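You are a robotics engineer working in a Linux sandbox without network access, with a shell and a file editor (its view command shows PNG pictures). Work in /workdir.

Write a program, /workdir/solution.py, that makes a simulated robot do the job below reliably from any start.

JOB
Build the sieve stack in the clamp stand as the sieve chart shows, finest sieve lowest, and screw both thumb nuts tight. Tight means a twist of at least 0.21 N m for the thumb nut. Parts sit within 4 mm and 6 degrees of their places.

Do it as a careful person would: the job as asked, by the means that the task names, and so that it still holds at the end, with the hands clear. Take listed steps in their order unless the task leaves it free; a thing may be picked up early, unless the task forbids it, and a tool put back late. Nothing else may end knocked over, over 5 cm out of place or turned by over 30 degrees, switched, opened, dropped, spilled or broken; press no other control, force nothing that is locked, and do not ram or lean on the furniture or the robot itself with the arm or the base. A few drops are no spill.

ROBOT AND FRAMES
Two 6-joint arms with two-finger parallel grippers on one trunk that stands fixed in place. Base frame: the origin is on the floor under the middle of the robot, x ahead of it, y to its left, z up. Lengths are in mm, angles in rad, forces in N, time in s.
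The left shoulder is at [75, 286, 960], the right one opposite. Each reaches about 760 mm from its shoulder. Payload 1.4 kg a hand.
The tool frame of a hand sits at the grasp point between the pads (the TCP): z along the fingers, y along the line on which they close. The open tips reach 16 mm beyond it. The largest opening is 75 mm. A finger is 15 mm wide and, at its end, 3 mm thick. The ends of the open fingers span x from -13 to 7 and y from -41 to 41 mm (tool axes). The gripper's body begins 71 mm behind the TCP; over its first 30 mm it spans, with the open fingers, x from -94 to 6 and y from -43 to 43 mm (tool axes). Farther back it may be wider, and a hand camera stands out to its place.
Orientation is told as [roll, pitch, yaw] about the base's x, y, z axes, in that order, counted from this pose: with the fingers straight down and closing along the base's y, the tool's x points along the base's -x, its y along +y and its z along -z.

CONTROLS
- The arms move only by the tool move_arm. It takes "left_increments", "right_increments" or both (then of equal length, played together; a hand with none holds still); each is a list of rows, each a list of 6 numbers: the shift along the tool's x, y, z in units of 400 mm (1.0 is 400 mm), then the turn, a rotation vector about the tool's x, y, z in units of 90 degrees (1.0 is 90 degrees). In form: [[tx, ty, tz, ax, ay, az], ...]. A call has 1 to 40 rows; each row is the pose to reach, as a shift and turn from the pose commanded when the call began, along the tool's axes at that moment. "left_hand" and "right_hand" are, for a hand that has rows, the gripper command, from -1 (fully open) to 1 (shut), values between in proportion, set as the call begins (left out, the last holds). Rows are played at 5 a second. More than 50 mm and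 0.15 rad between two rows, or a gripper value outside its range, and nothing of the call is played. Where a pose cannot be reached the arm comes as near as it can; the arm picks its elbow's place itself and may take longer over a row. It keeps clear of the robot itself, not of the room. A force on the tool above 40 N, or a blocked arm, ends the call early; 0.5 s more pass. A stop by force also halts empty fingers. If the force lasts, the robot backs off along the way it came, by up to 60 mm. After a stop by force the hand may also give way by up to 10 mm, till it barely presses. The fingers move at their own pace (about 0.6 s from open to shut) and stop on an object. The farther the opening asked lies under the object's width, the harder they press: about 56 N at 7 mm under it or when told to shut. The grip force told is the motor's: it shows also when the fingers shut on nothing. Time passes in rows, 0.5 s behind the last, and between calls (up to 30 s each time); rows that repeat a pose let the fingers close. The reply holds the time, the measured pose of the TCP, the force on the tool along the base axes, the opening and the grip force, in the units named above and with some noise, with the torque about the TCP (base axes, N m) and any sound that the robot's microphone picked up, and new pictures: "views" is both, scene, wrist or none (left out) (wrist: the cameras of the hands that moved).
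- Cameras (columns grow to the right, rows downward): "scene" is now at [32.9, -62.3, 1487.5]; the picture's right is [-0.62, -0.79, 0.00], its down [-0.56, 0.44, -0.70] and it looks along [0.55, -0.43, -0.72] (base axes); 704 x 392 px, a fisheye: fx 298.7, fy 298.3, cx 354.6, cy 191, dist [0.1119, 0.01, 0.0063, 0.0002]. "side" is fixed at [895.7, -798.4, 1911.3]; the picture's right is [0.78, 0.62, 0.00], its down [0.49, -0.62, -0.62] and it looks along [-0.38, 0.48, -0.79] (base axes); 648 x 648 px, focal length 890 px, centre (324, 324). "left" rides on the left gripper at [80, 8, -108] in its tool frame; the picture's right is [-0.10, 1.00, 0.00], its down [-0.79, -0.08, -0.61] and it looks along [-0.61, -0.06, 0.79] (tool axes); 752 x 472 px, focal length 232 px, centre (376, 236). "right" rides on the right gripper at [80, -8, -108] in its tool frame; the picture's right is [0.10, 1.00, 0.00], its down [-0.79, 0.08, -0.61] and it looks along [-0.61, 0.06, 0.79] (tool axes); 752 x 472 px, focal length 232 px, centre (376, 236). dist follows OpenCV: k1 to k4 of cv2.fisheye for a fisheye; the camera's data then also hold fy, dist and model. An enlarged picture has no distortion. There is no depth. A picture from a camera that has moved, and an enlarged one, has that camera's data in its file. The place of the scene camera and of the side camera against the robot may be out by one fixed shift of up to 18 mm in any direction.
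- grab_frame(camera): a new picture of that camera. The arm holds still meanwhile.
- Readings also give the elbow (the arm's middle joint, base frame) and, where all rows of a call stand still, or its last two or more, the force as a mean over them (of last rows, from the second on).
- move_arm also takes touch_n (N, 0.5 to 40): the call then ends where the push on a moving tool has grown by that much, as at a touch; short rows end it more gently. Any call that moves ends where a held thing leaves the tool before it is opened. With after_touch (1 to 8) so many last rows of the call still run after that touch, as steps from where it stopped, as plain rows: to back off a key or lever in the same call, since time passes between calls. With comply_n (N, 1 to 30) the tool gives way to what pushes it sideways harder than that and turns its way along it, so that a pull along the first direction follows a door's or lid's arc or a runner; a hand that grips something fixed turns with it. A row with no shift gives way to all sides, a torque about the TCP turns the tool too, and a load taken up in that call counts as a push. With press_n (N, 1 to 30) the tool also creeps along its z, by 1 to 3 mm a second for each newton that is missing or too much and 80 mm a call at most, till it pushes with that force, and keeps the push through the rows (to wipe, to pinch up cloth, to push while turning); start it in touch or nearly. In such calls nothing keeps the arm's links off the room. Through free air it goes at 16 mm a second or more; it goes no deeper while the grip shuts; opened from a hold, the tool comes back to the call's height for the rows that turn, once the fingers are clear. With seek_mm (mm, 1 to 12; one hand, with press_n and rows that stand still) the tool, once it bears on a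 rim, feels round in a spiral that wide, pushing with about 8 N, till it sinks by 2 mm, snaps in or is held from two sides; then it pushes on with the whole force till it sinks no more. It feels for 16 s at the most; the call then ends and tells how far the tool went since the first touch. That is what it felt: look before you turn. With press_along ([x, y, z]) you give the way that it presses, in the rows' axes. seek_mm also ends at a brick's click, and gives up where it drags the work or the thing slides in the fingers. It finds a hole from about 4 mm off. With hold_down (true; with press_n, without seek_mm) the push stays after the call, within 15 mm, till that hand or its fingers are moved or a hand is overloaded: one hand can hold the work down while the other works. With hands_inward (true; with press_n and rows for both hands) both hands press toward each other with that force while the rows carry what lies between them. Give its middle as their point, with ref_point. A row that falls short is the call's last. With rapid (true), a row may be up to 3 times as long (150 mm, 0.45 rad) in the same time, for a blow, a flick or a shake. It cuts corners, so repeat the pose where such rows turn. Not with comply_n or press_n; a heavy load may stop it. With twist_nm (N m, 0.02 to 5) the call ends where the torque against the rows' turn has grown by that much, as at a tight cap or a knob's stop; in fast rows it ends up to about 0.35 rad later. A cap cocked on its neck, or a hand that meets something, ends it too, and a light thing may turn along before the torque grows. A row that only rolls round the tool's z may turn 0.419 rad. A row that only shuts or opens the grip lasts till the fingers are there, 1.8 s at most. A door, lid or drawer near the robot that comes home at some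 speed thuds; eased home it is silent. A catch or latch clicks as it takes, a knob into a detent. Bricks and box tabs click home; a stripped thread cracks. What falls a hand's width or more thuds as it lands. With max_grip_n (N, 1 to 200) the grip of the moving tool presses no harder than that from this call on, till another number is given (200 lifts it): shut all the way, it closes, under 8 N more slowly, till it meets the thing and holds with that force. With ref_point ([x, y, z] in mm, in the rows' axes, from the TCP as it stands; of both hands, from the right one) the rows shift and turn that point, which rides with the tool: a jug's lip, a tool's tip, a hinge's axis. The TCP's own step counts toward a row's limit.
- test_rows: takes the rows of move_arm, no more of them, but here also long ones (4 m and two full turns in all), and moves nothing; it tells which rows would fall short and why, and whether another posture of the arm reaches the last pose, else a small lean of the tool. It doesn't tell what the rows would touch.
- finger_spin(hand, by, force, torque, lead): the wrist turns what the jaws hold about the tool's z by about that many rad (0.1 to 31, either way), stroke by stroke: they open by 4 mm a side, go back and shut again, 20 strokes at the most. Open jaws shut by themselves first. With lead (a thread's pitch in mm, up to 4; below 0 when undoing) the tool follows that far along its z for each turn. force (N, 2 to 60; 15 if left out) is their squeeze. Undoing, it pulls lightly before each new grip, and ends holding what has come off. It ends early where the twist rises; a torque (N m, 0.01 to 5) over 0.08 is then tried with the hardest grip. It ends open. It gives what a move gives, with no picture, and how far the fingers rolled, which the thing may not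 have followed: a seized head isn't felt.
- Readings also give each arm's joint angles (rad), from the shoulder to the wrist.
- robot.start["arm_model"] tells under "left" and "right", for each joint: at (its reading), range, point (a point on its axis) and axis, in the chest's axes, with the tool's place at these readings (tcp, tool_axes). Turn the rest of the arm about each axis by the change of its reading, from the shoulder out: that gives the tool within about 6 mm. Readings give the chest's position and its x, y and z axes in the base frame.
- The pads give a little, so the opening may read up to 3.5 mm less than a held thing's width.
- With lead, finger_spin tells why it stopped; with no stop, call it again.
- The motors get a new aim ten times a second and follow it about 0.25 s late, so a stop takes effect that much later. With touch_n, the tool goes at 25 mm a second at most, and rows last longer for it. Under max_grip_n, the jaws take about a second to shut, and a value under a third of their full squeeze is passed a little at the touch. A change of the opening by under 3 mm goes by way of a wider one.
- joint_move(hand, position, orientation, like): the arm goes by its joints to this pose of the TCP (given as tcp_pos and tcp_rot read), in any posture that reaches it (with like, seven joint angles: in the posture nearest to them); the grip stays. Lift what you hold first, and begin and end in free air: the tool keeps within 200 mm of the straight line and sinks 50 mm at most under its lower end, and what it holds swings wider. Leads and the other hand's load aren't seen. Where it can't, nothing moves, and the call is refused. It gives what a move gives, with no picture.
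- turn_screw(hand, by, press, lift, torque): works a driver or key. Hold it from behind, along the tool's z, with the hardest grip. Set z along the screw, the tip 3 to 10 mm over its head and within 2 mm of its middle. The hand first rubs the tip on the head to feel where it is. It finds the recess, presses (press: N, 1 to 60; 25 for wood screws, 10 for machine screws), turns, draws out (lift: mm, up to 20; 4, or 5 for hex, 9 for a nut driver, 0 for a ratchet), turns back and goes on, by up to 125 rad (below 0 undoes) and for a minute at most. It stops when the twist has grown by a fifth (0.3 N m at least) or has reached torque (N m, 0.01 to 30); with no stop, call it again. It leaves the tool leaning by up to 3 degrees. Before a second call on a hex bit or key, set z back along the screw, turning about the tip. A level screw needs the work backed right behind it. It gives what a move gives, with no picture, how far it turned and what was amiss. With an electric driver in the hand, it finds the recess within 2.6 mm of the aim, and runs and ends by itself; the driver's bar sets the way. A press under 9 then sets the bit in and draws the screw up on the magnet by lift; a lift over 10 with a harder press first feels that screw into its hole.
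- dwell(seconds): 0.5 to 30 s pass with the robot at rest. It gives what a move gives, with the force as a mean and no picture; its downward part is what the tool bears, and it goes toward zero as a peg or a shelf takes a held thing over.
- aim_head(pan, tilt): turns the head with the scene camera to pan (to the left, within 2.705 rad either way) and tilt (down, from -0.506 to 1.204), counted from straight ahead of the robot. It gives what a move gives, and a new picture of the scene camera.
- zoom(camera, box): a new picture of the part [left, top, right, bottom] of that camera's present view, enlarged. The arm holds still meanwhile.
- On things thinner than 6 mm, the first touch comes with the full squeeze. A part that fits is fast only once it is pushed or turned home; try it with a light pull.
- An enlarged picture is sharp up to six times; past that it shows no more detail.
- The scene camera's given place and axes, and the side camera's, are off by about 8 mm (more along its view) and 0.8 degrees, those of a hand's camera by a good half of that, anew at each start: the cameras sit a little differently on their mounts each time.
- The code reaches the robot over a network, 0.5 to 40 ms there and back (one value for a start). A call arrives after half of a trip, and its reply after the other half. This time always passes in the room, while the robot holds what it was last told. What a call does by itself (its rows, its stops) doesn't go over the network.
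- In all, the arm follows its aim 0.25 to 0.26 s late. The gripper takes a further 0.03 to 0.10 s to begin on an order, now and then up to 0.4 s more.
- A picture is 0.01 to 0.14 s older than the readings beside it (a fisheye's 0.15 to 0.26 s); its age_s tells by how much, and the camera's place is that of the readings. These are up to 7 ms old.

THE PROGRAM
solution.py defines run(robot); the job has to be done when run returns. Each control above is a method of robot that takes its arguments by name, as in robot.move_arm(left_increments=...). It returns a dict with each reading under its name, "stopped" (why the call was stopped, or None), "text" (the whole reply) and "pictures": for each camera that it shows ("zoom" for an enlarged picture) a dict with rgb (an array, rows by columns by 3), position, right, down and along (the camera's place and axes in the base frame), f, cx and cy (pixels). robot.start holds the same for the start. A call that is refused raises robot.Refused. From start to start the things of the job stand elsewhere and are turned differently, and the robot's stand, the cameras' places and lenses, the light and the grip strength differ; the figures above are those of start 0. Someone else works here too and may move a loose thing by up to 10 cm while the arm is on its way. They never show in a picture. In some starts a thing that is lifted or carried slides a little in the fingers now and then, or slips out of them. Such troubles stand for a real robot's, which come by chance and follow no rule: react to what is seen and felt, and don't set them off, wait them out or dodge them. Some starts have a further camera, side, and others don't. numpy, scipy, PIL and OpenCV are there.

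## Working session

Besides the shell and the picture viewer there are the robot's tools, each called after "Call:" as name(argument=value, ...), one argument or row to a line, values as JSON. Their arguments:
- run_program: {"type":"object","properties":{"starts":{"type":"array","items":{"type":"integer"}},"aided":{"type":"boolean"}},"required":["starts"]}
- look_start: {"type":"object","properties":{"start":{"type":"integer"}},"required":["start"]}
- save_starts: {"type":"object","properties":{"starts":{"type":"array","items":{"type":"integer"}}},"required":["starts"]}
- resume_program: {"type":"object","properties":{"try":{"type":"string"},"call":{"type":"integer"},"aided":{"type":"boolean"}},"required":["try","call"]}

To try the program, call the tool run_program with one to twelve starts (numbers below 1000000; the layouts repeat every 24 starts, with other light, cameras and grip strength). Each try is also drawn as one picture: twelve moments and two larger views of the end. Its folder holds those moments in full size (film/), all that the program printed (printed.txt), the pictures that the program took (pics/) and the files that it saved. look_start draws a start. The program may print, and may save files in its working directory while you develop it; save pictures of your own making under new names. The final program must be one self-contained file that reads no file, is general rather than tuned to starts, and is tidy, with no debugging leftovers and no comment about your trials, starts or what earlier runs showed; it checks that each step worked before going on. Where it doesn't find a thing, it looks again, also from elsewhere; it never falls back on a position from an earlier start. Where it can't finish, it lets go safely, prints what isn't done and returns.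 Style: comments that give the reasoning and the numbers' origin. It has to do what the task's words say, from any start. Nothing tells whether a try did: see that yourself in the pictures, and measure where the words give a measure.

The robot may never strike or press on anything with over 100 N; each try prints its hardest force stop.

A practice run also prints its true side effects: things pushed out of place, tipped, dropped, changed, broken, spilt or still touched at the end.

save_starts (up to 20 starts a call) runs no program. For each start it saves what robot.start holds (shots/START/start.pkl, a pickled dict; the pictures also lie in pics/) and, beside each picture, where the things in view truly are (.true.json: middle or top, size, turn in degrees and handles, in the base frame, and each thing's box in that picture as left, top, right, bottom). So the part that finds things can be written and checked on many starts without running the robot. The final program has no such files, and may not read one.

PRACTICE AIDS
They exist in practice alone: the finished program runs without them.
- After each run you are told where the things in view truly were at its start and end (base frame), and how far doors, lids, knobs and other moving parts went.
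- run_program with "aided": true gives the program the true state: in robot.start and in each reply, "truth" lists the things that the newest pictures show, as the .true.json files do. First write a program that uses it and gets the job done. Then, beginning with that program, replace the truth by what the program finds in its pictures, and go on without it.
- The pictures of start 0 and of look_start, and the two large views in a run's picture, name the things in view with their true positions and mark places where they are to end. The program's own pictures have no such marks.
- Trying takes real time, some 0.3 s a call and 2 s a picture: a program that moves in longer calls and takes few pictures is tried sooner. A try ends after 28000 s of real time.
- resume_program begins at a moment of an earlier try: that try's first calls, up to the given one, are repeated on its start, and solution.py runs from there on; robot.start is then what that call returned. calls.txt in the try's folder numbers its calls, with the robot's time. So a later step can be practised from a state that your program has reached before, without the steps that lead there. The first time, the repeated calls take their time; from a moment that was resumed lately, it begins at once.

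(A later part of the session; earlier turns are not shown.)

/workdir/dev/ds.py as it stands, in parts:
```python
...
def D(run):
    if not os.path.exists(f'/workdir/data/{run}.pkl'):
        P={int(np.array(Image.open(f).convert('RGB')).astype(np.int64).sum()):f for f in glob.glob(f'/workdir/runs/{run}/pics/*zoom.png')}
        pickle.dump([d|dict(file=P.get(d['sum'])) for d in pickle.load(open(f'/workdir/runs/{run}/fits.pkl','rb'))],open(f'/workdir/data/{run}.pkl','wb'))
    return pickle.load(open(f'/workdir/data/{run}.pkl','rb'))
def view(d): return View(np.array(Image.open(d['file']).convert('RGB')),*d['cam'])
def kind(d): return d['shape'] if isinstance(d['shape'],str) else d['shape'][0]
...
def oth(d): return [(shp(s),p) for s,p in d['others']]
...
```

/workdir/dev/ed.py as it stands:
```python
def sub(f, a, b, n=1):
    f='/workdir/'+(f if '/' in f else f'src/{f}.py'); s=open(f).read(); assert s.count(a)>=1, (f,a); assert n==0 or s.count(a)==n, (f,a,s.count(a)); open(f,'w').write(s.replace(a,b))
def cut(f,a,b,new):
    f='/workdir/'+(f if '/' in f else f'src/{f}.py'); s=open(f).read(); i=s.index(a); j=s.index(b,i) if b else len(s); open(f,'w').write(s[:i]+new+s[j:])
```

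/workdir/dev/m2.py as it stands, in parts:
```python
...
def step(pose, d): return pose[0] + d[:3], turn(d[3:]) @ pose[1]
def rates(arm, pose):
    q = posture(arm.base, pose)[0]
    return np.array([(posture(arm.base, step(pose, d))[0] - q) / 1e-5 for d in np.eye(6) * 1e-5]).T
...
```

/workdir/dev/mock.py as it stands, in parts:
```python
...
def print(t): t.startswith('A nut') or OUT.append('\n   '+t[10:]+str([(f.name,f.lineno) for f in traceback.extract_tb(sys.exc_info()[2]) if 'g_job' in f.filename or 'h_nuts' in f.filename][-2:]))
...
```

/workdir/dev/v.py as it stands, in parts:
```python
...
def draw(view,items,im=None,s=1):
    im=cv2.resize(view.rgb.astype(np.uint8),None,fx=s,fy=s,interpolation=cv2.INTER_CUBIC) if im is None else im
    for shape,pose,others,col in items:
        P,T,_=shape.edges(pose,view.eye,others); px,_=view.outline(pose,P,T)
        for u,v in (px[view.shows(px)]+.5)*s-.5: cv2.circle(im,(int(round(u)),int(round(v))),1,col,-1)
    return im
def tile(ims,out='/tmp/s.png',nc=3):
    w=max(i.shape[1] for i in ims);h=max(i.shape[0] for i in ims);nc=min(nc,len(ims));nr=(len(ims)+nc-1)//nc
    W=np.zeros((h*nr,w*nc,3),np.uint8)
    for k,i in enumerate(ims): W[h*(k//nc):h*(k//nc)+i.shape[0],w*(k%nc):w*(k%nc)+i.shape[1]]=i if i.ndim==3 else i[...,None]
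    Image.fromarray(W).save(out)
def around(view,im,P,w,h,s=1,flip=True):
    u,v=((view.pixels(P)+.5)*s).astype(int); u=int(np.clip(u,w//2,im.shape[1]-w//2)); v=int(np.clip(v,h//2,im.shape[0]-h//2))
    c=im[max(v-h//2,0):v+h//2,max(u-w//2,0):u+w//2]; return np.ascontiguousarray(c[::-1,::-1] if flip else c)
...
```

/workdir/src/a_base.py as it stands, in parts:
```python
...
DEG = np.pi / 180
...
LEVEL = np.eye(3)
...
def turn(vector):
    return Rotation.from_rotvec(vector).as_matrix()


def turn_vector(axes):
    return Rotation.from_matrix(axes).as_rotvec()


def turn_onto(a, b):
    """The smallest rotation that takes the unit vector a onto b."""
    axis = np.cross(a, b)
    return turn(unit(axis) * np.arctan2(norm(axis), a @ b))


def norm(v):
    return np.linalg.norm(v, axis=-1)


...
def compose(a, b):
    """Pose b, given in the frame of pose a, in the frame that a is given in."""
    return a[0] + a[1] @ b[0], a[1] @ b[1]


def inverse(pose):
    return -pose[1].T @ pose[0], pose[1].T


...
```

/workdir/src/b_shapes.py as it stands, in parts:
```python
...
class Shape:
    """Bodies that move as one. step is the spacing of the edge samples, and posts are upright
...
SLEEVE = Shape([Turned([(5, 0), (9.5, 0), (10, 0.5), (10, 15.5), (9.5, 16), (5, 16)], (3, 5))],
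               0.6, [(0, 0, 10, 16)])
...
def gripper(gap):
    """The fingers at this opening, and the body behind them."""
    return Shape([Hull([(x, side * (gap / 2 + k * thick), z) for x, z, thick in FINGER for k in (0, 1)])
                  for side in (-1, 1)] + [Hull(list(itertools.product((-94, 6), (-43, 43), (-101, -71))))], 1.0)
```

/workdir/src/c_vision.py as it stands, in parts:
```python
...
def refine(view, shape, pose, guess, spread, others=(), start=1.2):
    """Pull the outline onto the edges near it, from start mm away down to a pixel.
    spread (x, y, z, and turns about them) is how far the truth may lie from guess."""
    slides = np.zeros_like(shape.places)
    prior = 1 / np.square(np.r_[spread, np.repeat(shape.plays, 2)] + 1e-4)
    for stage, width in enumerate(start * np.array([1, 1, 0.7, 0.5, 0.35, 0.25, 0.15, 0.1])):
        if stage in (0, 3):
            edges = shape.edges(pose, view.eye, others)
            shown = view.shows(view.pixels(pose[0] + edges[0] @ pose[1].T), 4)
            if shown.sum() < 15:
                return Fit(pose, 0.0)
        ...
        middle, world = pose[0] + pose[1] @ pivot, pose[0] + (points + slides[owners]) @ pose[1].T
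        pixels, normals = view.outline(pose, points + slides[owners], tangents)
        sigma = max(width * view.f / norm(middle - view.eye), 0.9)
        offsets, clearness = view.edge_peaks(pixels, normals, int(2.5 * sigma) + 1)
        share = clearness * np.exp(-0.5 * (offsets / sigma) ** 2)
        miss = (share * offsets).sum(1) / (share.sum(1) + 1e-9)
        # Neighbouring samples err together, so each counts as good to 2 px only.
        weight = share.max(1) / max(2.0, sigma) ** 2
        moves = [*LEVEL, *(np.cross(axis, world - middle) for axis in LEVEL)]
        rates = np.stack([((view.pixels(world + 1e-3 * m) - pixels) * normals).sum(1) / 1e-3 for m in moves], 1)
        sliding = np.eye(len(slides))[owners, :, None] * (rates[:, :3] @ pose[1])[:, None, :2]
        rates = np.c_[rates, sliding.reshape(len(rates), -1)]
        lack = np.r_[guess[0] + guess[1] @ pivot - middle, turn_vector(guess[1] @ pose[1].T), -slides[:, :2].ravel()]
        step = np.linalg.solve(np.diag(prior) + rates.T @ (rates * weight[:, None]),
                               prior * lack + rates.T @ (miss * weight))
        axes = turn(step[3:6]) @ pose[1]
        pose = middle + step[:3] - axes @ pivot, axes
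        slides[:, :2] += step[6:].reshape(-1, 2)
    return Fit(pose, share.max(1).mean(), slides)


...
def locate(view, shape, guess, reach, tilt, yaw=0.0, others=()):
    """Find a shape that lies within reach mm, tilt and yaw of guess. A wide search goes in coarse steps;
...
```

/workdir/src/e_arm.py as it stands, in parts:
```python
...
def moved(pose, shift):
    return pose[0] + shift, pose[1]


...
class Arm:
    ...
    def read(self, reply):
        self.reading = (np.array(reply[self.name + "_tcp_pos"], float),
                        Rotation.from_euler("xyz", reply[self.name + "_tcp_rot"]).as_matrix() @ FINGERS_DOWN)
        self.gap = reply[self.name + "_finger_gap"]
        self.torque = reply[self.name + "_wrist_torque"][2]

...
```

```bash
cd /workdir && export OMP_NUM_THREADS=1 OPENBLAS_NUM_THREADS=1; cat > /tmp/e.py <<'E'
exec(open('/workdir/dev/ed.py').read())
sub('c_vision','''    spread (x, y, z, and turns about them) is how far the truth may lie from guess."""''','''    spread (along and about its own x, y and z) is how far the truth may lie from guess."""''')
sub('c_vision','''        moves = [*LEVEL, *(np.cross(axis, world - middle) for axis in LEVEL)]''','''        moves = [*pose[1].T, *(np.cross(axis, world - middle) for axis in pose[1].T)]''')
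sub('c_vision','''* (rates[:, :3] @ pose[1])[:, None, :2]''','''* rates[:, None, :2]''')
sub('c_vision','''        lack = np.r_[guess[0] + guess[1] @ pivot - middle, turn_vector(guess[1] @ pose[1].T), -slides[:, :2].ravel()]
''','''        lack = np.r_[(guess[0] + guess[1] @ pivot - middle) @ pose[1], turn_vector(pose[1].T @ guess[1]),
                     -slides[:, :2].ravel()]
''')
sub('c_vision','''        axes = turn(step[3:6]) @ pose[1]
        pose = middle + step[:3] - axes @ pivot, axes
''','''        axes = pose[1] @ turn(step[3:6])
        pose = middle + pose[1] @ step[:3] - axes @ pivot, axes
''')
E
python3 /tmp/e.py; cat > /tmp/a.py <<'E'
exec(open('/workdir/dev/ds.py').read())
np.set_printoptions(precision=1,suppress=True,legacy='1.25',linewidth=220)
rng=np.random.default_rng(0)
for run in ('034_start53','034_start50','036_start52','036_start55'):
  rows=[]
  def flush():
    if rows: 
        R=np.array(rows); print(run,n0,'bench',round(b,1),'n',len(R)); 
        for k in range(R.shape[1]): print('     ',np.sort(R[:,k,0]-b)[np.linspace(0,len(R)-1,min(len(R),12)).astype(int)],round(R[:,k,1].min(),2),round(R[:,k,1].mean(),2))
    rows.clear()
  for d in D(run):
    if kind(d)=='SLEEVE' and d['cam'][2]>1000 and d.get('file'):
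        g=d['others'][0]; e=d['cam'][0]; dist=lambda p:norm(p[0]+p[1]@(8*Z)-e); gap=abs(g[0][1])
        if gap>30: flush(); n0=d['n']; h0=None; continue
        v=view(d)
        if h0 is None:
            h0=compose(inverse(g[1]),d['guess']); b=dist(d['guess']); h0=(h0[0]*(1,0,1),turn_onto(h0[1][:,1],Y)@h0[1])
        guess=compose(g[1],h0); r=[]
        f=locate(v,SLEEVE,guess,4,3*DEG,0,oth(d)); r.append((dist(f.pose),f.support))
        for sx in (1,0.5):
            st=moved(guess,guess[1][:,2]*((f.pose[0]-guess[0])@guess[1][:,2]))
            f2=refine(v,SLEEVE,st,st,(sx,0.05,2,0.01,0.03,0),oth(d),0.4); r.append((dist(f2.pose),f2.support))
        rows.append(r)
  flush()
E
python3 /tmp/a.py
```

```text
034_start53 418 bench 140.8 n 1
      [-1.4] 0.73 0.73
      [-1.3] 0.72 0.72
      [-1.1] 0.7 0.7
034_start53 507 bench 139.7 n 1
      [-1.5] 0.73 0.73
      [-1.5] 0.72 0.72
      [-1.2] 0.7 0.7
034_start53 543 bench 141.5 n 1
      [0.2] 0.69 0.69
      [0.2] 0.67 0.67
      [0.1] 0.67 0.67
034_start50 381 bench 131.7 n 1
      [-0.4] 0.68 0.68
      [-0.4] 0.67 0.67
      [-0.5] 0.67 0.67
034_start50 408 bench 130.0 n 1
      [-0.7] 0.77 0.77
      [-0.7] 0.76 0.76
      [-0.6] 0.76 0.76
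034_start50 501 bench 130.2 n 1
      [0.] 0.74 0.74
      [0.1] 0.72 0.72
      [0.] 0.72 0.72
036_start52 394 bench 139.5 n 5
      [-0.9 -0.7 -0.6 -0.3 -0.3] 0.61 0.66
      [-0.8 -0.5 -0.4 -0.3 -0.3] 0.61 0.65
      [-0.7 -0.4 -0.3 -0.3 -0.2] 0.61 0.65
036_start55 344 bench 150.1 n 5
      [-1.3 -1.1 -1.  -0.8 -0.7] 0.7 0.75
      [-1.1 -1.  -0.9 -0.9 -0.7] 0.7 0.74
      [-0.9 -0.8 -0.7 -0.7 -0.5] 0.7 0.73
036_start55 376 bench 148.2 n 18
      [-1.5 -1.5 -1.4 -1.3 -1.2 -1.2 -1.1 -1.  -0.9 -0.9 -0.7  3.4] 0.53 0.62
      [-1.3 -1.3 -1.1 -1.1 -1.  -1.  -1.  -1.  -0.8 -0.7 -0.7  0.5] 0.42 0.57
      [-1.  -0.9 -0.9 -0.9 -0.8 -0.8 -0.8 -0.8 -0.8 -0.7 -0.6 -0.5] 0.41 0.56
036_start55 495 bench 144.3 n 1
      [-0.6] 0.74 0.74
      [-0.4] 0.71 0.71
      [-0.3] 0.71 0.71
036_start55 522 bench 149.3 n 10
      [-0.8 -0.7 -0.6 -0.6 -0.6 -0.6 -0.5 -0.5 -0.5 -0.4] 0.67 0.72
      [-0.7 -0.6 -0.6 -0.6 -0.5 -0.5 -0.5 -0.5 -0.5 -0.4] 0.67 0.71
      [-0.6 -0.6 -0.5 -0.5 -0.5 -0.5 -0.4 -0.4 -0.4 -0.4] 0.67 0.71
```

```bash
cd /workdir && export OMP_NUM_THREADS=1 OPENBLAS_NUM_THREADS=1; cat > /tmp/a.py <<'E'
exec(open('/workdir/dev/ds.py').read())
np.set_printoptions(precision=2,suppress=True,legacy='1.25',linewidth=220)
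DD=[d for d in D('036_start55') if 379<d['n']<460 and kind(d)=='SLEEVE']
t=[d for d in DD if d['n']==438][0]; h=compose(inverse(t['others'][0][1]),t['pose']); ims=[]
for d in DD:
    g=d['others'][0]; e=d['cam'][0]; dist=lambda p:norm(p[0]+p[1]@(8*Z)-e); gap=abs(g[0][1]); v=view(d); r=[]
    for O in (oth(d),[(gripper(gap-3),compose(g[1],(Z,LEVEL)))]):
      for st in (compose(g[1],h),d['pose']):
        f=refine(v,SLEEVE,st,st,(2,2,2,.03,.03,0),O,.27); r+=[dist(f.pose),f.support]
    print(d['n'],np.array(r))
    if d['n'] in(380,427):
        v.rgb=(255*(v.rgb/255.)**.55)
        im=draw(v,[(Shape(SLEEVE.bodies,1.),d['pose'],oth(d),(255,0,255)),(Shape(SLEEVE.bodies,1.),compose(g[1],h),oth(d),(0,255,255))],s=3)
        ims.append(around(v,im,d['pose'][0]+8*Z,740,600,3))
tile(ims)
E
python3 /tmp/a.py
```

```text
380 [150.72   0.62 147.13   0.6  150.71   0.67 147.37   0.59]
383 [151.42   0.61 146.91   0.58 151.37   0.6  147.     0.72]
387 [151.29   0.6  146.92   0.68 151.28   0.62 147.07   0.74]
391 [151.22   0.61 146.88   0.59 151.18   0.67 147.12   0.63]
396 [151.34   0.62 146.89   0.61 151.29   0.64 146.83   0.68]
399 [151.37   0.62 146.94   0.65 151.32   0.65 146.95   0.7 ]
402 [151.39   0.57 147.03   0.62 151.36   0.58 146.91   0.67]
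407 [151.44   0.64 147.21   0.6  151.4    0.64 147.4    0.67]
410 [151.35   0.63 146.94   0.63 151.31   0.64 147.04   0.69]
415 [151.36   0.61 147.13   0.63 151.34   0.61 147.26   0.71]
421 [151.27   0.59 146.82   0.58 151.21   0.62 146.86   0.57]
427 [151.4    0.56 146.75   0.61 151.32   0.58 147.14   0.65]
435 [151.49   0.61 147.37   0.58 151.3    0.47 147.41   0.46]
438 [151.35   0.59 151.35   0.59 151.34   0.6  151.34   0.6 ]
441 [151.33   0.56 146.99   0.57 151.36   0.56 147.09   0.68]
447 [151.31   0.58 146.94   0.62 151.29   0.6  147.61   0.7 ]
450 [151.1    0.54 146.55   0.67 151.12   0.57 146.63   0.72]
455 [151.41   0.61 146.88   0.61 151.32   0.63 146.97   0.68]
```

View /tmp/s.png

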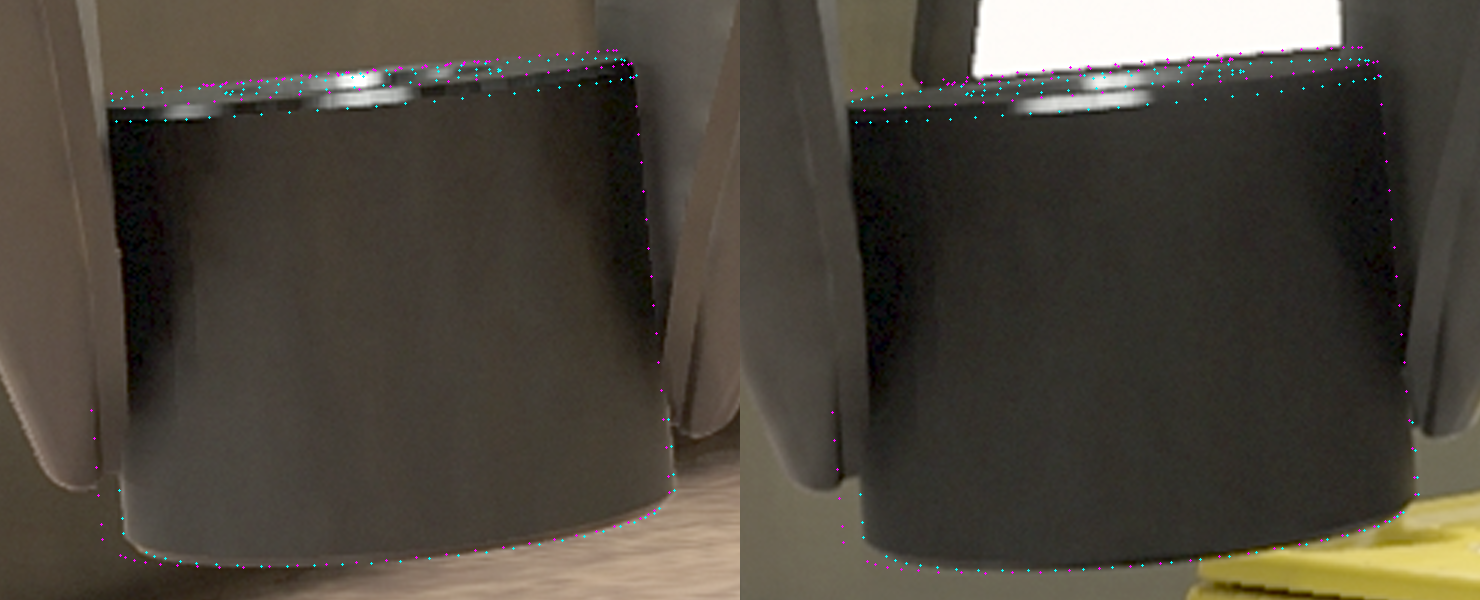

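```bash
cd /workdir && wc -l src/*.py && cat src/a_base.py src/b_shapes.py
```

```text
   92 src/a_base.py
  196 src/b_shapes.py
  203 src/c_vision.py
  147 src/d_survey.py
  308 src/e_arm.py
   79 src/f_plan.py
  428 src/g_job.py
  175 src/h_nuts.py
   52 src/i_run.py
 1680 total
"""Build the sieve stack in the clamp stand and tighten both thumb nuts.

The head camera finds the parts. Every grip and every fit is then guided by the
camera of the working hand, since the arm's readings are further off (some mm,
2 to 6 degrees) than the fits allow (1.5 to 2.5 mm). Lengths are in mm, angles
in rad, and a pose is a pair (position, axes as the columns of a matrix).
"""
import contextlib
import functools
import itertools
from collections import Counter

import cv2
import numpy as np
from scipy.optimize import linear_sum_assignment
from scipy.spatial import ConvexHull
from scipy.spatial.transform import Rotation

DEG = np.pi / 180
X, Y, Z = np.eye(3)
LEVEL = np.eye(3)
FINGERS_DOWN = np.diag([-1.0, 1.0, -1.0])


class Trouble(Exception):
    """A step did not work; the text says what was seen or felt."""


class Slipped(Trouble):
    """What the fingers held has left them."""


def turn(vector):
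    return Rotation.from_rotvec(vector).as_matrix()


def turn_vector(axes):
    return Rotation.from_matrix(axes).as_rotvec()


def turn_onto(a, b):
    """The smallest rotation that takes the unit vector a onto b."""
    axis = np.cross(a, b)
    return turn(unit(axis) * np.arctan2(norm(axis), a @ b))


def norm(v):
    return np.linalg.norm(v, axis=-1)


def unit(v):
    return v / (norm(v)[..., None] + 1e-12)


def at_most(v, length):
    return min(norm(v), length) * unit(v)


def flat(v):
    return v * (1, 1, 0)


def bearing(v):
    return np.arctan2(v[1], v[0])


def ahead(yaw):
    return np.array([np.cos(yaw), np.sin(yaw), 0.0])


def wrap(angle, period=2 * np.pi):
    return (angle + period / 2) % period - period / 2


def lean(axes):
    return np.arccos(np.clip(axes[2, 2], -1, 1))


def compose(a, b):
    """Pose b, given in the frame of pose a, in the frame that a is given in."""
    return a[0] + a[1] @ b[0], a[1] @ b[1]


def inverse(pose):
    return -pose[1].T @ pose[0], pose[1].T


def hand_axes(yaw, tilt):
    """Tool axes with the fingers leaning by tilt from straight down toward yaw."""
    return turn(Z * yaw) @ turn(-Y * tilt) @ FINGERS_DOWN


# ---------------------------------------------------------------------------
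# Shapes: each body tells which edges it shows to an eye, and what it hides.
# ---------------------------------------------------------------------------

class Turned:
    """A body of revolution. The profile (r, z) runs up the outside and back
    down the inside; creases numbers the corners that show even face on."""

    def __init__(self, profile, creases):
        self.start = np.array(profile, float)
        self.end = np.roll(self.start, -1, 0)
        self.normal = unit((self.end - self.start)[:, ::-1] * (1, -1))
        self.creases = creases
        radius, top = self.start.max(0)
        self.box = Hull(list(itertools.product((-radius, radius), (-radius, radius), (self.start[0, 1], top))))

    def edges(self, eye, step):
        reach, facing = norm(eye[:2]) + 1e-9, bearing(eye)
        for i, (r, z) in enumerate(self.start):
            before, after = self.normal[i - 1], self.normal[i]
            if r > 0:
                angle = np.arange(0, 2 * np.pi, step / r)
                view = np.c_[reach * np.cos(angle - facing) - r, np.full(len(angle), eye[2] - z)]
                fronts = (view @ before > 0).astype(int) + (view @ after > 0)
                convex = before[0] * after[1] > before[1] * after[0]
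                angle = angle[(fronts == 1) & convex | (fronts == 2) & (i in self.creases)]
                out = np.c_[np.cos(angle), np.sin(angle), 0 * angle]
                yield r * out + z * Z, np.cross(Z, out)
            # A wall's outline runs where the view grazes it.
            length = norm(self.end[i] - self.start[i])
            if after[0] > 0.5 and length > 2:
                cosine = (r - after[1] / after[0] * (eye[2] - z)) / reach
                for side in (-1, 1) if abs(cosine) < 1 else ():
                    out = ahead(facing + side * np.arccos(cosine))
                    along = after[0] * Z - after[1] * out
                    yield line_points(r * out + z * Z, along, length, step)

    def hides(self, points, eye):
        ray = unit(eye - points)[:, None]
        p = points[:, None]
        (r0, z0), (r1, z1) = self.start.T, self.end.T
        level = z0 == z1
        slope = (r1 - r0) / np.where(level, 1, z1 - z0)
        # Hits within 1.5 mm are the edge's own surface.
        near, far = 1.5, norm(eye - points)[:, None]
        with np.errstate(all="ignore"):
            t = (z0 - p[..., 2]) / ray[..., 2]
            r = norm(p[..., :2] + t[..., None] * ray[..., :2])
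            hit = level & (t > near) & (t < far) & ((r - r0) * (r - r1) < 0)
            radius, growth = r0 + slope * (p[..., 2] - z0), slope * ray[..., 2]
            a = (ray[..., :2] ** 2).sum(-1) - growth ** 2
            b = (ray[..., :2] * p[..., :2]).sum(-1) - radius * growth
            root = np.sqrt(b * b - a * ((p[..., :2] ** 2).sum(-1) - radius ** 2))
            for t in ((root - b) / a, (-root - b) / a):
                z = p[..., 2] + t * ray[..., 2]
                hit |= ~level & (t > near) & (t < far) & ((z - z0) * (z - z1) < 0)
        return hit.any(1)


class Hull:
    """A convex body that only hides things."""

    def __init__(self, corners):
        self.planes = np.unique(ConvexHull(corners).equations.round(6), axis=0)
        self.box = self

    def edges(self, eye, step):
        return ()

    def hides(self, points, eye):
        depth = points @ self.planes[:, :3].T + self.planes[:, 3]
        rate = unit(eye - points) @ self.planes[:, :3].T + 1e-12
        t = -depth / rate
        enter = np.where(rate < 0, t, 1.5).max(1)
        return np.where(rate > 0, t, 1e9).min(1) > enter + 0.1


class Block(Hull):
    """A box with upright bores, given as (x, radius)."""

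    def __init__(self, size, bores=()):
        self.half = np.array(size) / 2
        self.middle = self.half * Z
        self.bores = bores
        super().__init__([self.middle + self.half * s for s in itertools.product((-1, 1), repeat=3)])

    def edges(self, eye, step):
        eye = eye - self.middle
        for k, s, t in itertools.product(range(3), (-1, 1), (-1, 1)):
            i, j = (k + 1) % 3, (k + 2) % 3
            if s * eye[i] > self.half[i] or t * eye[j] > self.half[j]:
                corner = self.middle + self.half * (s * LEVEL[i] + t * LEVEL[j] - LEVEL[k])
                yield line_points(corner, LEVEL[k], 2 * self.half[k], step)
        for x, r in self.bores if abs(eye[2]) > self.half[2] else ():
            angle = np.arange(0, 2 * np.pi, step / r / 2)
            out = np.c_[np.cos(angle), np.sin(angle), 0 * angle]
            yield self.middle + x * X + np.sign(eye[2]) * self.half * Z + r * out, np.cross(Z, out)


class Wire:
    """A fixed outline, for a body that is always seen from the same side."""

    def __init__(self, corners):
        self.corners = np.array(corners, float)
        self.box = self

    def edges(self, eye, step):
        return [line_points(a, unit(b - a), norm(b - a), step) for a, b in itertools.pairwise(self.corners)]

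    def hides(self, points, eye):
        return np.zeros(len(points), bool)


def line_points(start, along, length, step):
    n = max(1, round(length / step))
    return start + np.outer((np.arange(n) + 0.5) * length / n, along), np.tile(along, (n, 1))


class Shape:
    """Bodies that move as one. step is the spacing of the edge samples, and posts are upright
    cylinders (x, y, radius, height) that cover it, to keep clear of. Each body has
    its place in the shape's frame, and a play by which it may slide sideways from there."""

    def __init__(self, bodies, step, posts=(), places=0.0, plays=0.0):
        self.bodies, self.step, self.posts = bodies, step, posts
        self.places, self.plays = np.zeros((len(bodies), 3)) + places, np.zeros(len(bodies)) + plays

    def joined(self, other, at, play):
        """This shape with another one set on it."""
        return Shape(self.bodies + other.bodies, self.step,
                     self.posts + [(x + at[0], y + at[1], r, top + at[2]) for x, y, r, top in other.posts],
                     np.r_[self.places, other.places + at], np.r_[self.plays, other.plays + play])

    def hides(self, pose, points, eye):
        points, eye = (points - pose[0]) @ pose[1], (eye - pose[0]) @ pose[1]
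        hidden = np.zeros(len(points), bool)
        for body, at in zip(self.bodies, self.places):
            # Only lines of sight that pass through the body's box need a closer look.
            ask = np.flatnonzero(~hidden & body.box.hides(points - at, eye - at))
            hidden[ask] = body.hides(points[ask] - at, eye - at)
        return hidden

    def edges(self, pose, eye, others=()):
        """Points and tangents, in the shape's frame, and the bodies' numbers, of the edges
        that the eye sees past the shape itself and past others, a list of (shape, pose)."""
        found = [(points + at, tangents, np.full(len(points), number))
                 for number, (body, at) in enumerate(zip(self.bodies, self.places))
                 for points, tangents in body.edges((eye - pose[0]) @ pose[1] - at, self.step)]
        edges = [np.concatenate(column) for column in zip(*found)]
        for shape, where in [(self, pose), *others]:
            seen = ~shape.hides(where, pose[0] + edges[0] @ pose[1].T, eye)
            edges = [column[seen] for column in edges]
        return edges


# The parts' sizes, as measured on the parts. Each frame sits under the middle
# of its part; the bar's and the stand's x runs through both holes or rods.
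ROD_X, ROD_TOP, PLATE_TOP = 58.0, 246.0, 14.0
SPIGOT = 6.0  # how deep a sieve or the lid sits in the sieve below
PITCH = 30.0 - SPIGOT
LID_SEAT = PLATE_TOP + 7 * PITCH
BAR_SEAT = LID_SEAT + 22
SLEEVE_SEAT = BAR_SEAT + 12
NUT_SEAT = SLEEVE_SEAT + 16
THREAD_START = ROD_TOP - 7  # a nut slides on this far before its thread takes

ROD = Turned([(0, PLATE_TOP), (3.95, PLATE_TOP), (3.95, 218), (3.7, 218), (3.7, 245), (2.7, ROD_TOP), (0, ROD_TOP)],
             (2,))
RING = Turned([(26.8, PLATE_TOP), (30.5, PLATE_TOP), (30.5, 19), (26.8, 19)], range(4))
STAND = Shape([ROD, ROD, Block((149.5, 75, 12)), RING], 2.5,
              [(x, y, 29, 19) for x in (-52, 0, 52) for y in (-15, 15)]
              + [(x, 0, 4, ROD_TOP) for x in (-ROD_X, ROD_X)], [-ROD_X * X, ROD_X * X, 2 * Z, 0 * Z])
SIEVE = Shape([Turned([(0, 0), (23.7, 0), (25.8, 2.2), (25.8, 6), (28, 6), (29, 6.7), (29, 7.9), (27.5, 9.1),
                       (27.5, 10.4), (27.5, 26.3), (29, 28.2), (29, 29), (28.4, 30), (27.2, 30), (26.5, 29.3),
                       (26.5, 7), (0, 7)], (8, 9, 14))], 1.5, [(0, 0, 29, 30)])
LID = Shape([Turned([(0, 0), (24, 0), (25.8, 2.2), (25.8, 6), (29, 6), (29, 8), (12, 8), (12, 21.2), (11.2, 22),
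                     (0, 22)], (5, 6, 7))], 1.2, [(0, 0, 29, 8), (0, 0, 12, 22)])
BAR = Shape([Block((144, 24, 12), [(-ROD_X, 5.15), (ROD_X, 5.15)])], 2.0, [(x, 0, 14, 12) for x in range(-60, 61, 15)])
SLEEVE = Shape([Turned([(5, 0), (9.5, 0), (10, 0.5), (10, 15.5), (9.5, 16), (5, 16)], (3, 5))],
               0.6, [(0, 0, 10, 16)])
NUT = Shape([Turned([(4.2, 0), (7.5, 0), (8, 0.5), (8, 5), (13, 5), (14, 6), (14, 14), (13, 15), (4.2, 15)],
                    (6, 8))], 0.7, [(0, 0, 14, 15)])

# A finger in the tool frame: corners (x, z) of its wedge, and its thickness at each.
FINGER = [(7, 16, 2.5), (-4.5, 16, 2.5), (-55, -45, 20), (-92, -55, 24), (-92, -65, 26), (7, -65, 26)]
# The outline that the fully open fingers show to their own camera.
FINGERTIPS = Shape([Wire(np.array([(7, 44.9, -12), (7, 43, -1.6), (7, 40, 15), (7, 37.5, 16), (-4.5, 37.5, 16),
                                   (-18, 37.5, 0.9)]) * (1, side, 1)) for side in (-1, 1)], 0.7)


def gripper(gap):
    """The fingers at this opening, and the body behind them."""
    return Shape([Hull([(x, side * (gap / 2 + k * thick), z) for x, z, thick in FINGER for k in (0, 1)])
                  for side in (-1, 1)] + [Hull(list(itertools.product((-94, 6), (-43, 43), (-101, -71))))], 1.0)
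```

```bash
cd /workdir && cat src/c_vision.py
```

```text
# ---------------------------------------------------------------------------
# Seeing: lay a shape's edges onto the edges in a picture.
# ---------------------------------------------------------------------------

DIRECTIONS = 12  # edge directions that the coarse search tells apart
SURE = 0.55  # a true outline finds edges along half to three quarters of its length
FAINT = 0.06  # an edge counts by half where the brightness changes by this share a pixel
PLAIN = (BAR, SLEEVE, NUT)  # small or straight outlines are the most easily mistaken


def shrunk(picture, scale):
    return cv2.resize(picture, None, fx=scale, fy=scale, interpolation=cv2.INTER_AREA)


class View:
    """A picture and its pinhole camera; axes holds right, down and along as columns."""

    def __init__(self, rgb, eye, axes, f, centre):
        self.rgb, self.eye, self.axes, self.f, self.centre = rgb, eye, axes, f, np.array(centre, float)
        self.smooth = cv2.GaussianBlur(rgb.astype(np.float32), (0, 0), 0.8)
        self.maps = {}

    @classmethod
    def of(cls, picture, change=(np.zeros(3), LEVEL)):
        axes = turn(turn_vector(np.c_[picture["right"], picture["down"], picture["along"]].astype(float)))
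        eye, axes = compose(change, (np.array(picture["position"], float), axes))
        return cls(np.asarray(picture["rgb"]), eye, axes, picture["f"], (picture["cx"], picture["cy"]))

    def pixels(self, points):
        local = (points - self.eye) @ self.axes
        return self.centre - 0.5 + self.f * local[..., :2] / np.maximum(local[..., 2:], 1.0)

    def shows(self, pixels, border=0):
        return ((pixels >= border) & (pixels <= np.array(self.rgb.shape[1::-1]) - 1 - border)).all(-1)

    def colours(self, pixels):
        grid = pixels.reshape(len(pixels), -1, 2).astype(np.float32)
        found = cv2.remap(self.smooth, grid, None, cv2.INTER_LINEAR, borderMode=cv2.BORDER_REPLICATE)
        return found.reshape(*pixels.shape[:-1], 3)

    def outline(self, pose, points, tangents):
        """Where edge points appear, and the edges' normals there."""
        world = pose[0] + points @ pose[1].T
        pixels = self.pixels(world)
        along = unit(self.pixels(world + 0.1 * tangents @ pose[1].T) - pixels)
        return pixels, along[:, ::-1] * (1, -1)

    def edge_maps(self, scale):
        """For each direction, a shrunken map of how clearly an edge runs that way. Edges are found at a finer
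        scale and thinned to their crests, so that close ones stay apart and soft shadows count for little."""
        finer = min(1.0, 2.5 * scale)
        small = np.log(shrunk(self.smooth, finer) + 20)  # so that edges in the shade count too
        gx, gy = (cv2.Sobel(small, cv2.CV_32F, i, 1 - i, scale=1 / 8) for i in (1, 0))
        xx, xy, yy = (np.einsum("ijk,ijk->ij", a, b) for a, b in ((gx, gx), (gx, gy), (gy, gy)))
        ways = np.float32([ahead(k * np.pi / DIRECTIONS)[:2] for k in range(DIRECTIONS)])
        slopes = [np.sqrt(np.abs(c * c * xx + 2 * c * s * xy + s * s * yy)) for c, s in ways]
        maps = []
        for k, (across, step) in enumerate(zip(slopes, ways.round().astype(int))):
            crest = across >= np.maximum(np.roll(across, step, (1, 0)), np.roll(across, -step, (1, 0)))
            clear = crest * np.maximum(across - 1.5 * slopes[k - DIRECTIONS // 2], 0) / (across + FAINT)
            spread = cv2.GaussianBlur(shrunk(cv2.dilate(clear, np.ones((3, 3))), scale / finer), (0, 0), 0.6)
            maps.append(np.pad(spread[1:-1, 1:-1], 1))
        return np.array(maps)

    def edge_peaks(self, pixels, normals, span):
        """Offsets and clearness (0 to 1) of all edges within span pixels along each normal."""
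        offsets = np.arange(-span - 2, span + 3)
        line = pixels[:, None] + offsets[:, None] * normals[:, None]
        sideways = (normals[:, ::-1] * (1, -1))[:, None]
        profile = sum(self.colours(line + k * sideways) for k in (-1.5, 0, 1.5)) / 3
        slope = norm(profile[:, 2:] - profile[:, :-2]) / 2
        before, here, after = slope[:, :-2], slope[:, 1:-1], slope[:, 2:]
        peak = (here >= before) & (here > after)
        exact = offsets[2:-2] + peak * (after - before) / np.maximum(4 * here - 2 * before - 2 * after, 1e-6)
        contrast = (here / (profile[:, 2:-2].mean(-1) + 25)) ** 2
        return exact, peak * contrast / (contrast + FAINT ** 2)


def direction_bins(normals):
    return np.round(bearing(normals.T) * DIRECTIONS / np.pi).astype(int) % DIRECTIONS


class Fit:
    """A pose found in a picture. support is the share of the outline that
    lies on edges, and slides tells how far each body lies from its place."""

    def __init__(self, pose, support, slides=None):
        self.pose, self.support, self.slides = pose, support, slides


def chance_support(shape):
    """The support that an outline can find on mere clutter."""
    return 0.44 if shape in PLAIN else 0.34


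def refine(view, shape, pose, guess, spread, others=(), start=1.2):
    """Pull the outline onto the edges near it, from start mm away down to a pixel.
    spread (along and about its own x, y and z) is how far the truth may lie from guess."""
    slides = np.zeros_like(shape.places)
    prior = 1 / np.square(np.r_[spread, np.repeat(shape.plays, 2)] + 1e-4)
    for stage, width in enumerate(start * np.array([1, 1, 0.7, 0.5, 0.35, 0.25, 0.15, 0.1])):
        if stage in (0, 3):
            edges = shape.edges(pose, view.eye, others)
            shown = view.shows(view.pixels(pose[0] + edges[0] @ pose[1].T), 4)
            if shown.sum() < 15:
                return Fit(pose, 0.0)
            points, tangents, owners = (column[shown] for column in edges)
            pivot = points.mean(0)
        middle, world = pose[0] + pose[1] @ pivot, pose[0] + (points + slides[owners]) @ pose[1].T
        pixels, normals = view.outline(pose, points + slides[owners], tangents)
        sigma = max(width * view.f / norm(middle - view.eye), 0.9)
        offsets, clearness = view.edge_peaks(pixels, normals, int(2.5 * sigma) + 1)
        share = clearness * np.exp(-0.5 * (offsets / sigma) ** 2)
        miss = (share * offsets).sum(1) / (share.sum(1) + 1e-9)
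        # Neighbouring samples err together, so each counts as good to 2 px only.
        weight = share.max(1) / max(2.0, sigma) ** 2
        moves = [*pose[1].T, *(np.cross(axis, world - middle) for axis in pose[1].T)]
        rates = np.stack([((view.pixels(world + 1e-3 * m) - pixels) * normals).sum(1) / 1e-3 for m in moves], 1)
        sliding = np.eye(len(slides))[owners, :, None] * rates[:, None, :2]
        rates = np.c_[rates, sliding.reshape(len(rates), -1)]
        lack = np.r_[(guess[0] + guess[1] @ pivot - middle) @ pose[1], turn_vector(pose[1].T @ guess[1]),
                     -slides[:, :2].ravel()]
        step = np.linalg.solve(np.diag(prior) + rates.T @ (rates * weight[:, None]),
                               prior * lack + rates.T @ (miss * weight))
        axes = pose[1] @ turn(step[3:6])
        pose = middle + pose[1] @ step[:3] - axes @ pivot, axes
        slides[:, :2] += step[6:].reshape(-1, 2)
    return Fit(pose, share.max(1).mean(), slides)


def search(view, edges, guess, reach, angles, grain, count):
    """Try all poses within reach mm and these angles of guess, in steps of grain mm.
    Returns the best ones whose outlines differ in the picture."""
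    points, tangents = edges
    pivot = points.mean(0)
    size = np.percentile(norm(points - pivot), 90)
    middle = guess[0] + guess[1] @ pivot
    scale = min(1.0, round((middle - view.eye) @ view.axes[:, 2] / view.f / grain, 2))
    if scale not in view.maps:
        view.maps[scale] = view.edge_maps(scale)
    maps = view.maps[scale]

    def steps(limit, step):
        n = int(limit / step + 0.5)
        return np.arange(-n, n + 1) * step

    # The steps in depth and angle shift the outline's far points by 1.2 and 2 grains.
    deep = 1.2 * grain * norm(middle - view.eye) / size
    shifts = np.array(list(itertools.product(*[steps(reach, grain)] * 2, steps(reach, deep))))
    shifts = shifts[norm(shifts) < reach + deep / 2] @ turn_onto(Z, unit(middle - view.eye)).T
    found = []
    for vector in itertools.product(*(steps(angle, 2 * grain / size) for angle in angles)):
        axes = turn(vector) @ guess[1]
        _, normals = view.outline((middle, axes), points - pivot, tangents)
        x, y, z = (np.float32((middle - view.eye + (points - pivot) @ axes.T) @ view.axes).T[:, :, None]
                   + np.float32(shifts @ view.axes).T[:, None])
        u, v = (np.clip(np.int32(w / z * np.float32(view.f * scale) + np.float32(centre * scale)), 0, n - 1)
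                for w, centre, n in zip((x, y), view.centre, maps.shape[:0:-1]))
        scores = maps[direction_bins(normals)[:, None], v, u].mean(0)
        top = np.argsort(-scores)[:12]
        found += zip(scores[top], zip(middle + shifts[top] - axes @ pivot, itertools.repeat(axes)))
    found.sort(key=lambda f: -f[0])
    best, outlines = [], []
    for score, pose in found:
        if len(best) == count or score < 0.75 * found[0][0]:
            break
        outline = view.pixels(pose[0] + points @ pose[1].T)
        if all(norm(outline - other).mean() > 1.5 / scale for other in outlines):
            best.append(pose)
            outlines.append(outline)
    return best


def locate(view, shape, guess, reach, tilt, yaw=0.0, others=()):
    """Find a shape that lies within reach mm, tilt and yaw of guess. A wide search goes in coarse steps;
    as rims show several edges within 2 mm, each of its finds is then followed up in fine ones."""
    points, tangents, _ = shape.edges(guess, view.eye, others)
    shown = np.flatnonzero(view.shows(view.pixels(guess[0] + points @ guess[1].T)))
    if len(shown) < 15:
        return Fit(guess, 0.0)
    some = shown[np.linspace(0, len(shown) - 1, 110).astype(int)]
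    edges, angles = (points[some], tangents[some]), np.array([tilt, tilt, yaw])
    fine = min(0.45 * shape.step, 0.8)
    grain = max(fine, reach / 15)
    poses = search(view, edges, guess, reach, angles, grain, 5)
    if grain > 1.3 * fine:
        poses = [near for pose in poses
                 for near in search(view, edges, pose, 2.5 * grain, np.minimum(angles, 1.2 * DEG), fine, 1)]
    spread = np.r_[[reach] * 3, angles] / 2
    return max((refine(view, shape, pose, guess, spread, others, fine) for pose in poses),
               key=lambda fit: fit.support)


def locate_widening(view, shape, guess, reach, tilt, yaw, others):
    """Like locate, but where the find is not sure, a search twice as wide gets its chance too."""
    fit = locate(view, shape, guess, reach, tilt, yaw, others)
    if fit.support > SURE:
        return fit
    wider = locate(view, shape, guess, min(2 * reach + 6, 55), min(2.5 * tilt, 12 * DEG), min(2.5 * yaw, 12 * DEG),
                   others)
    return wider if wider.support > fit.support + (0.1 if shape in PLAIN else 0.03) else fit
```

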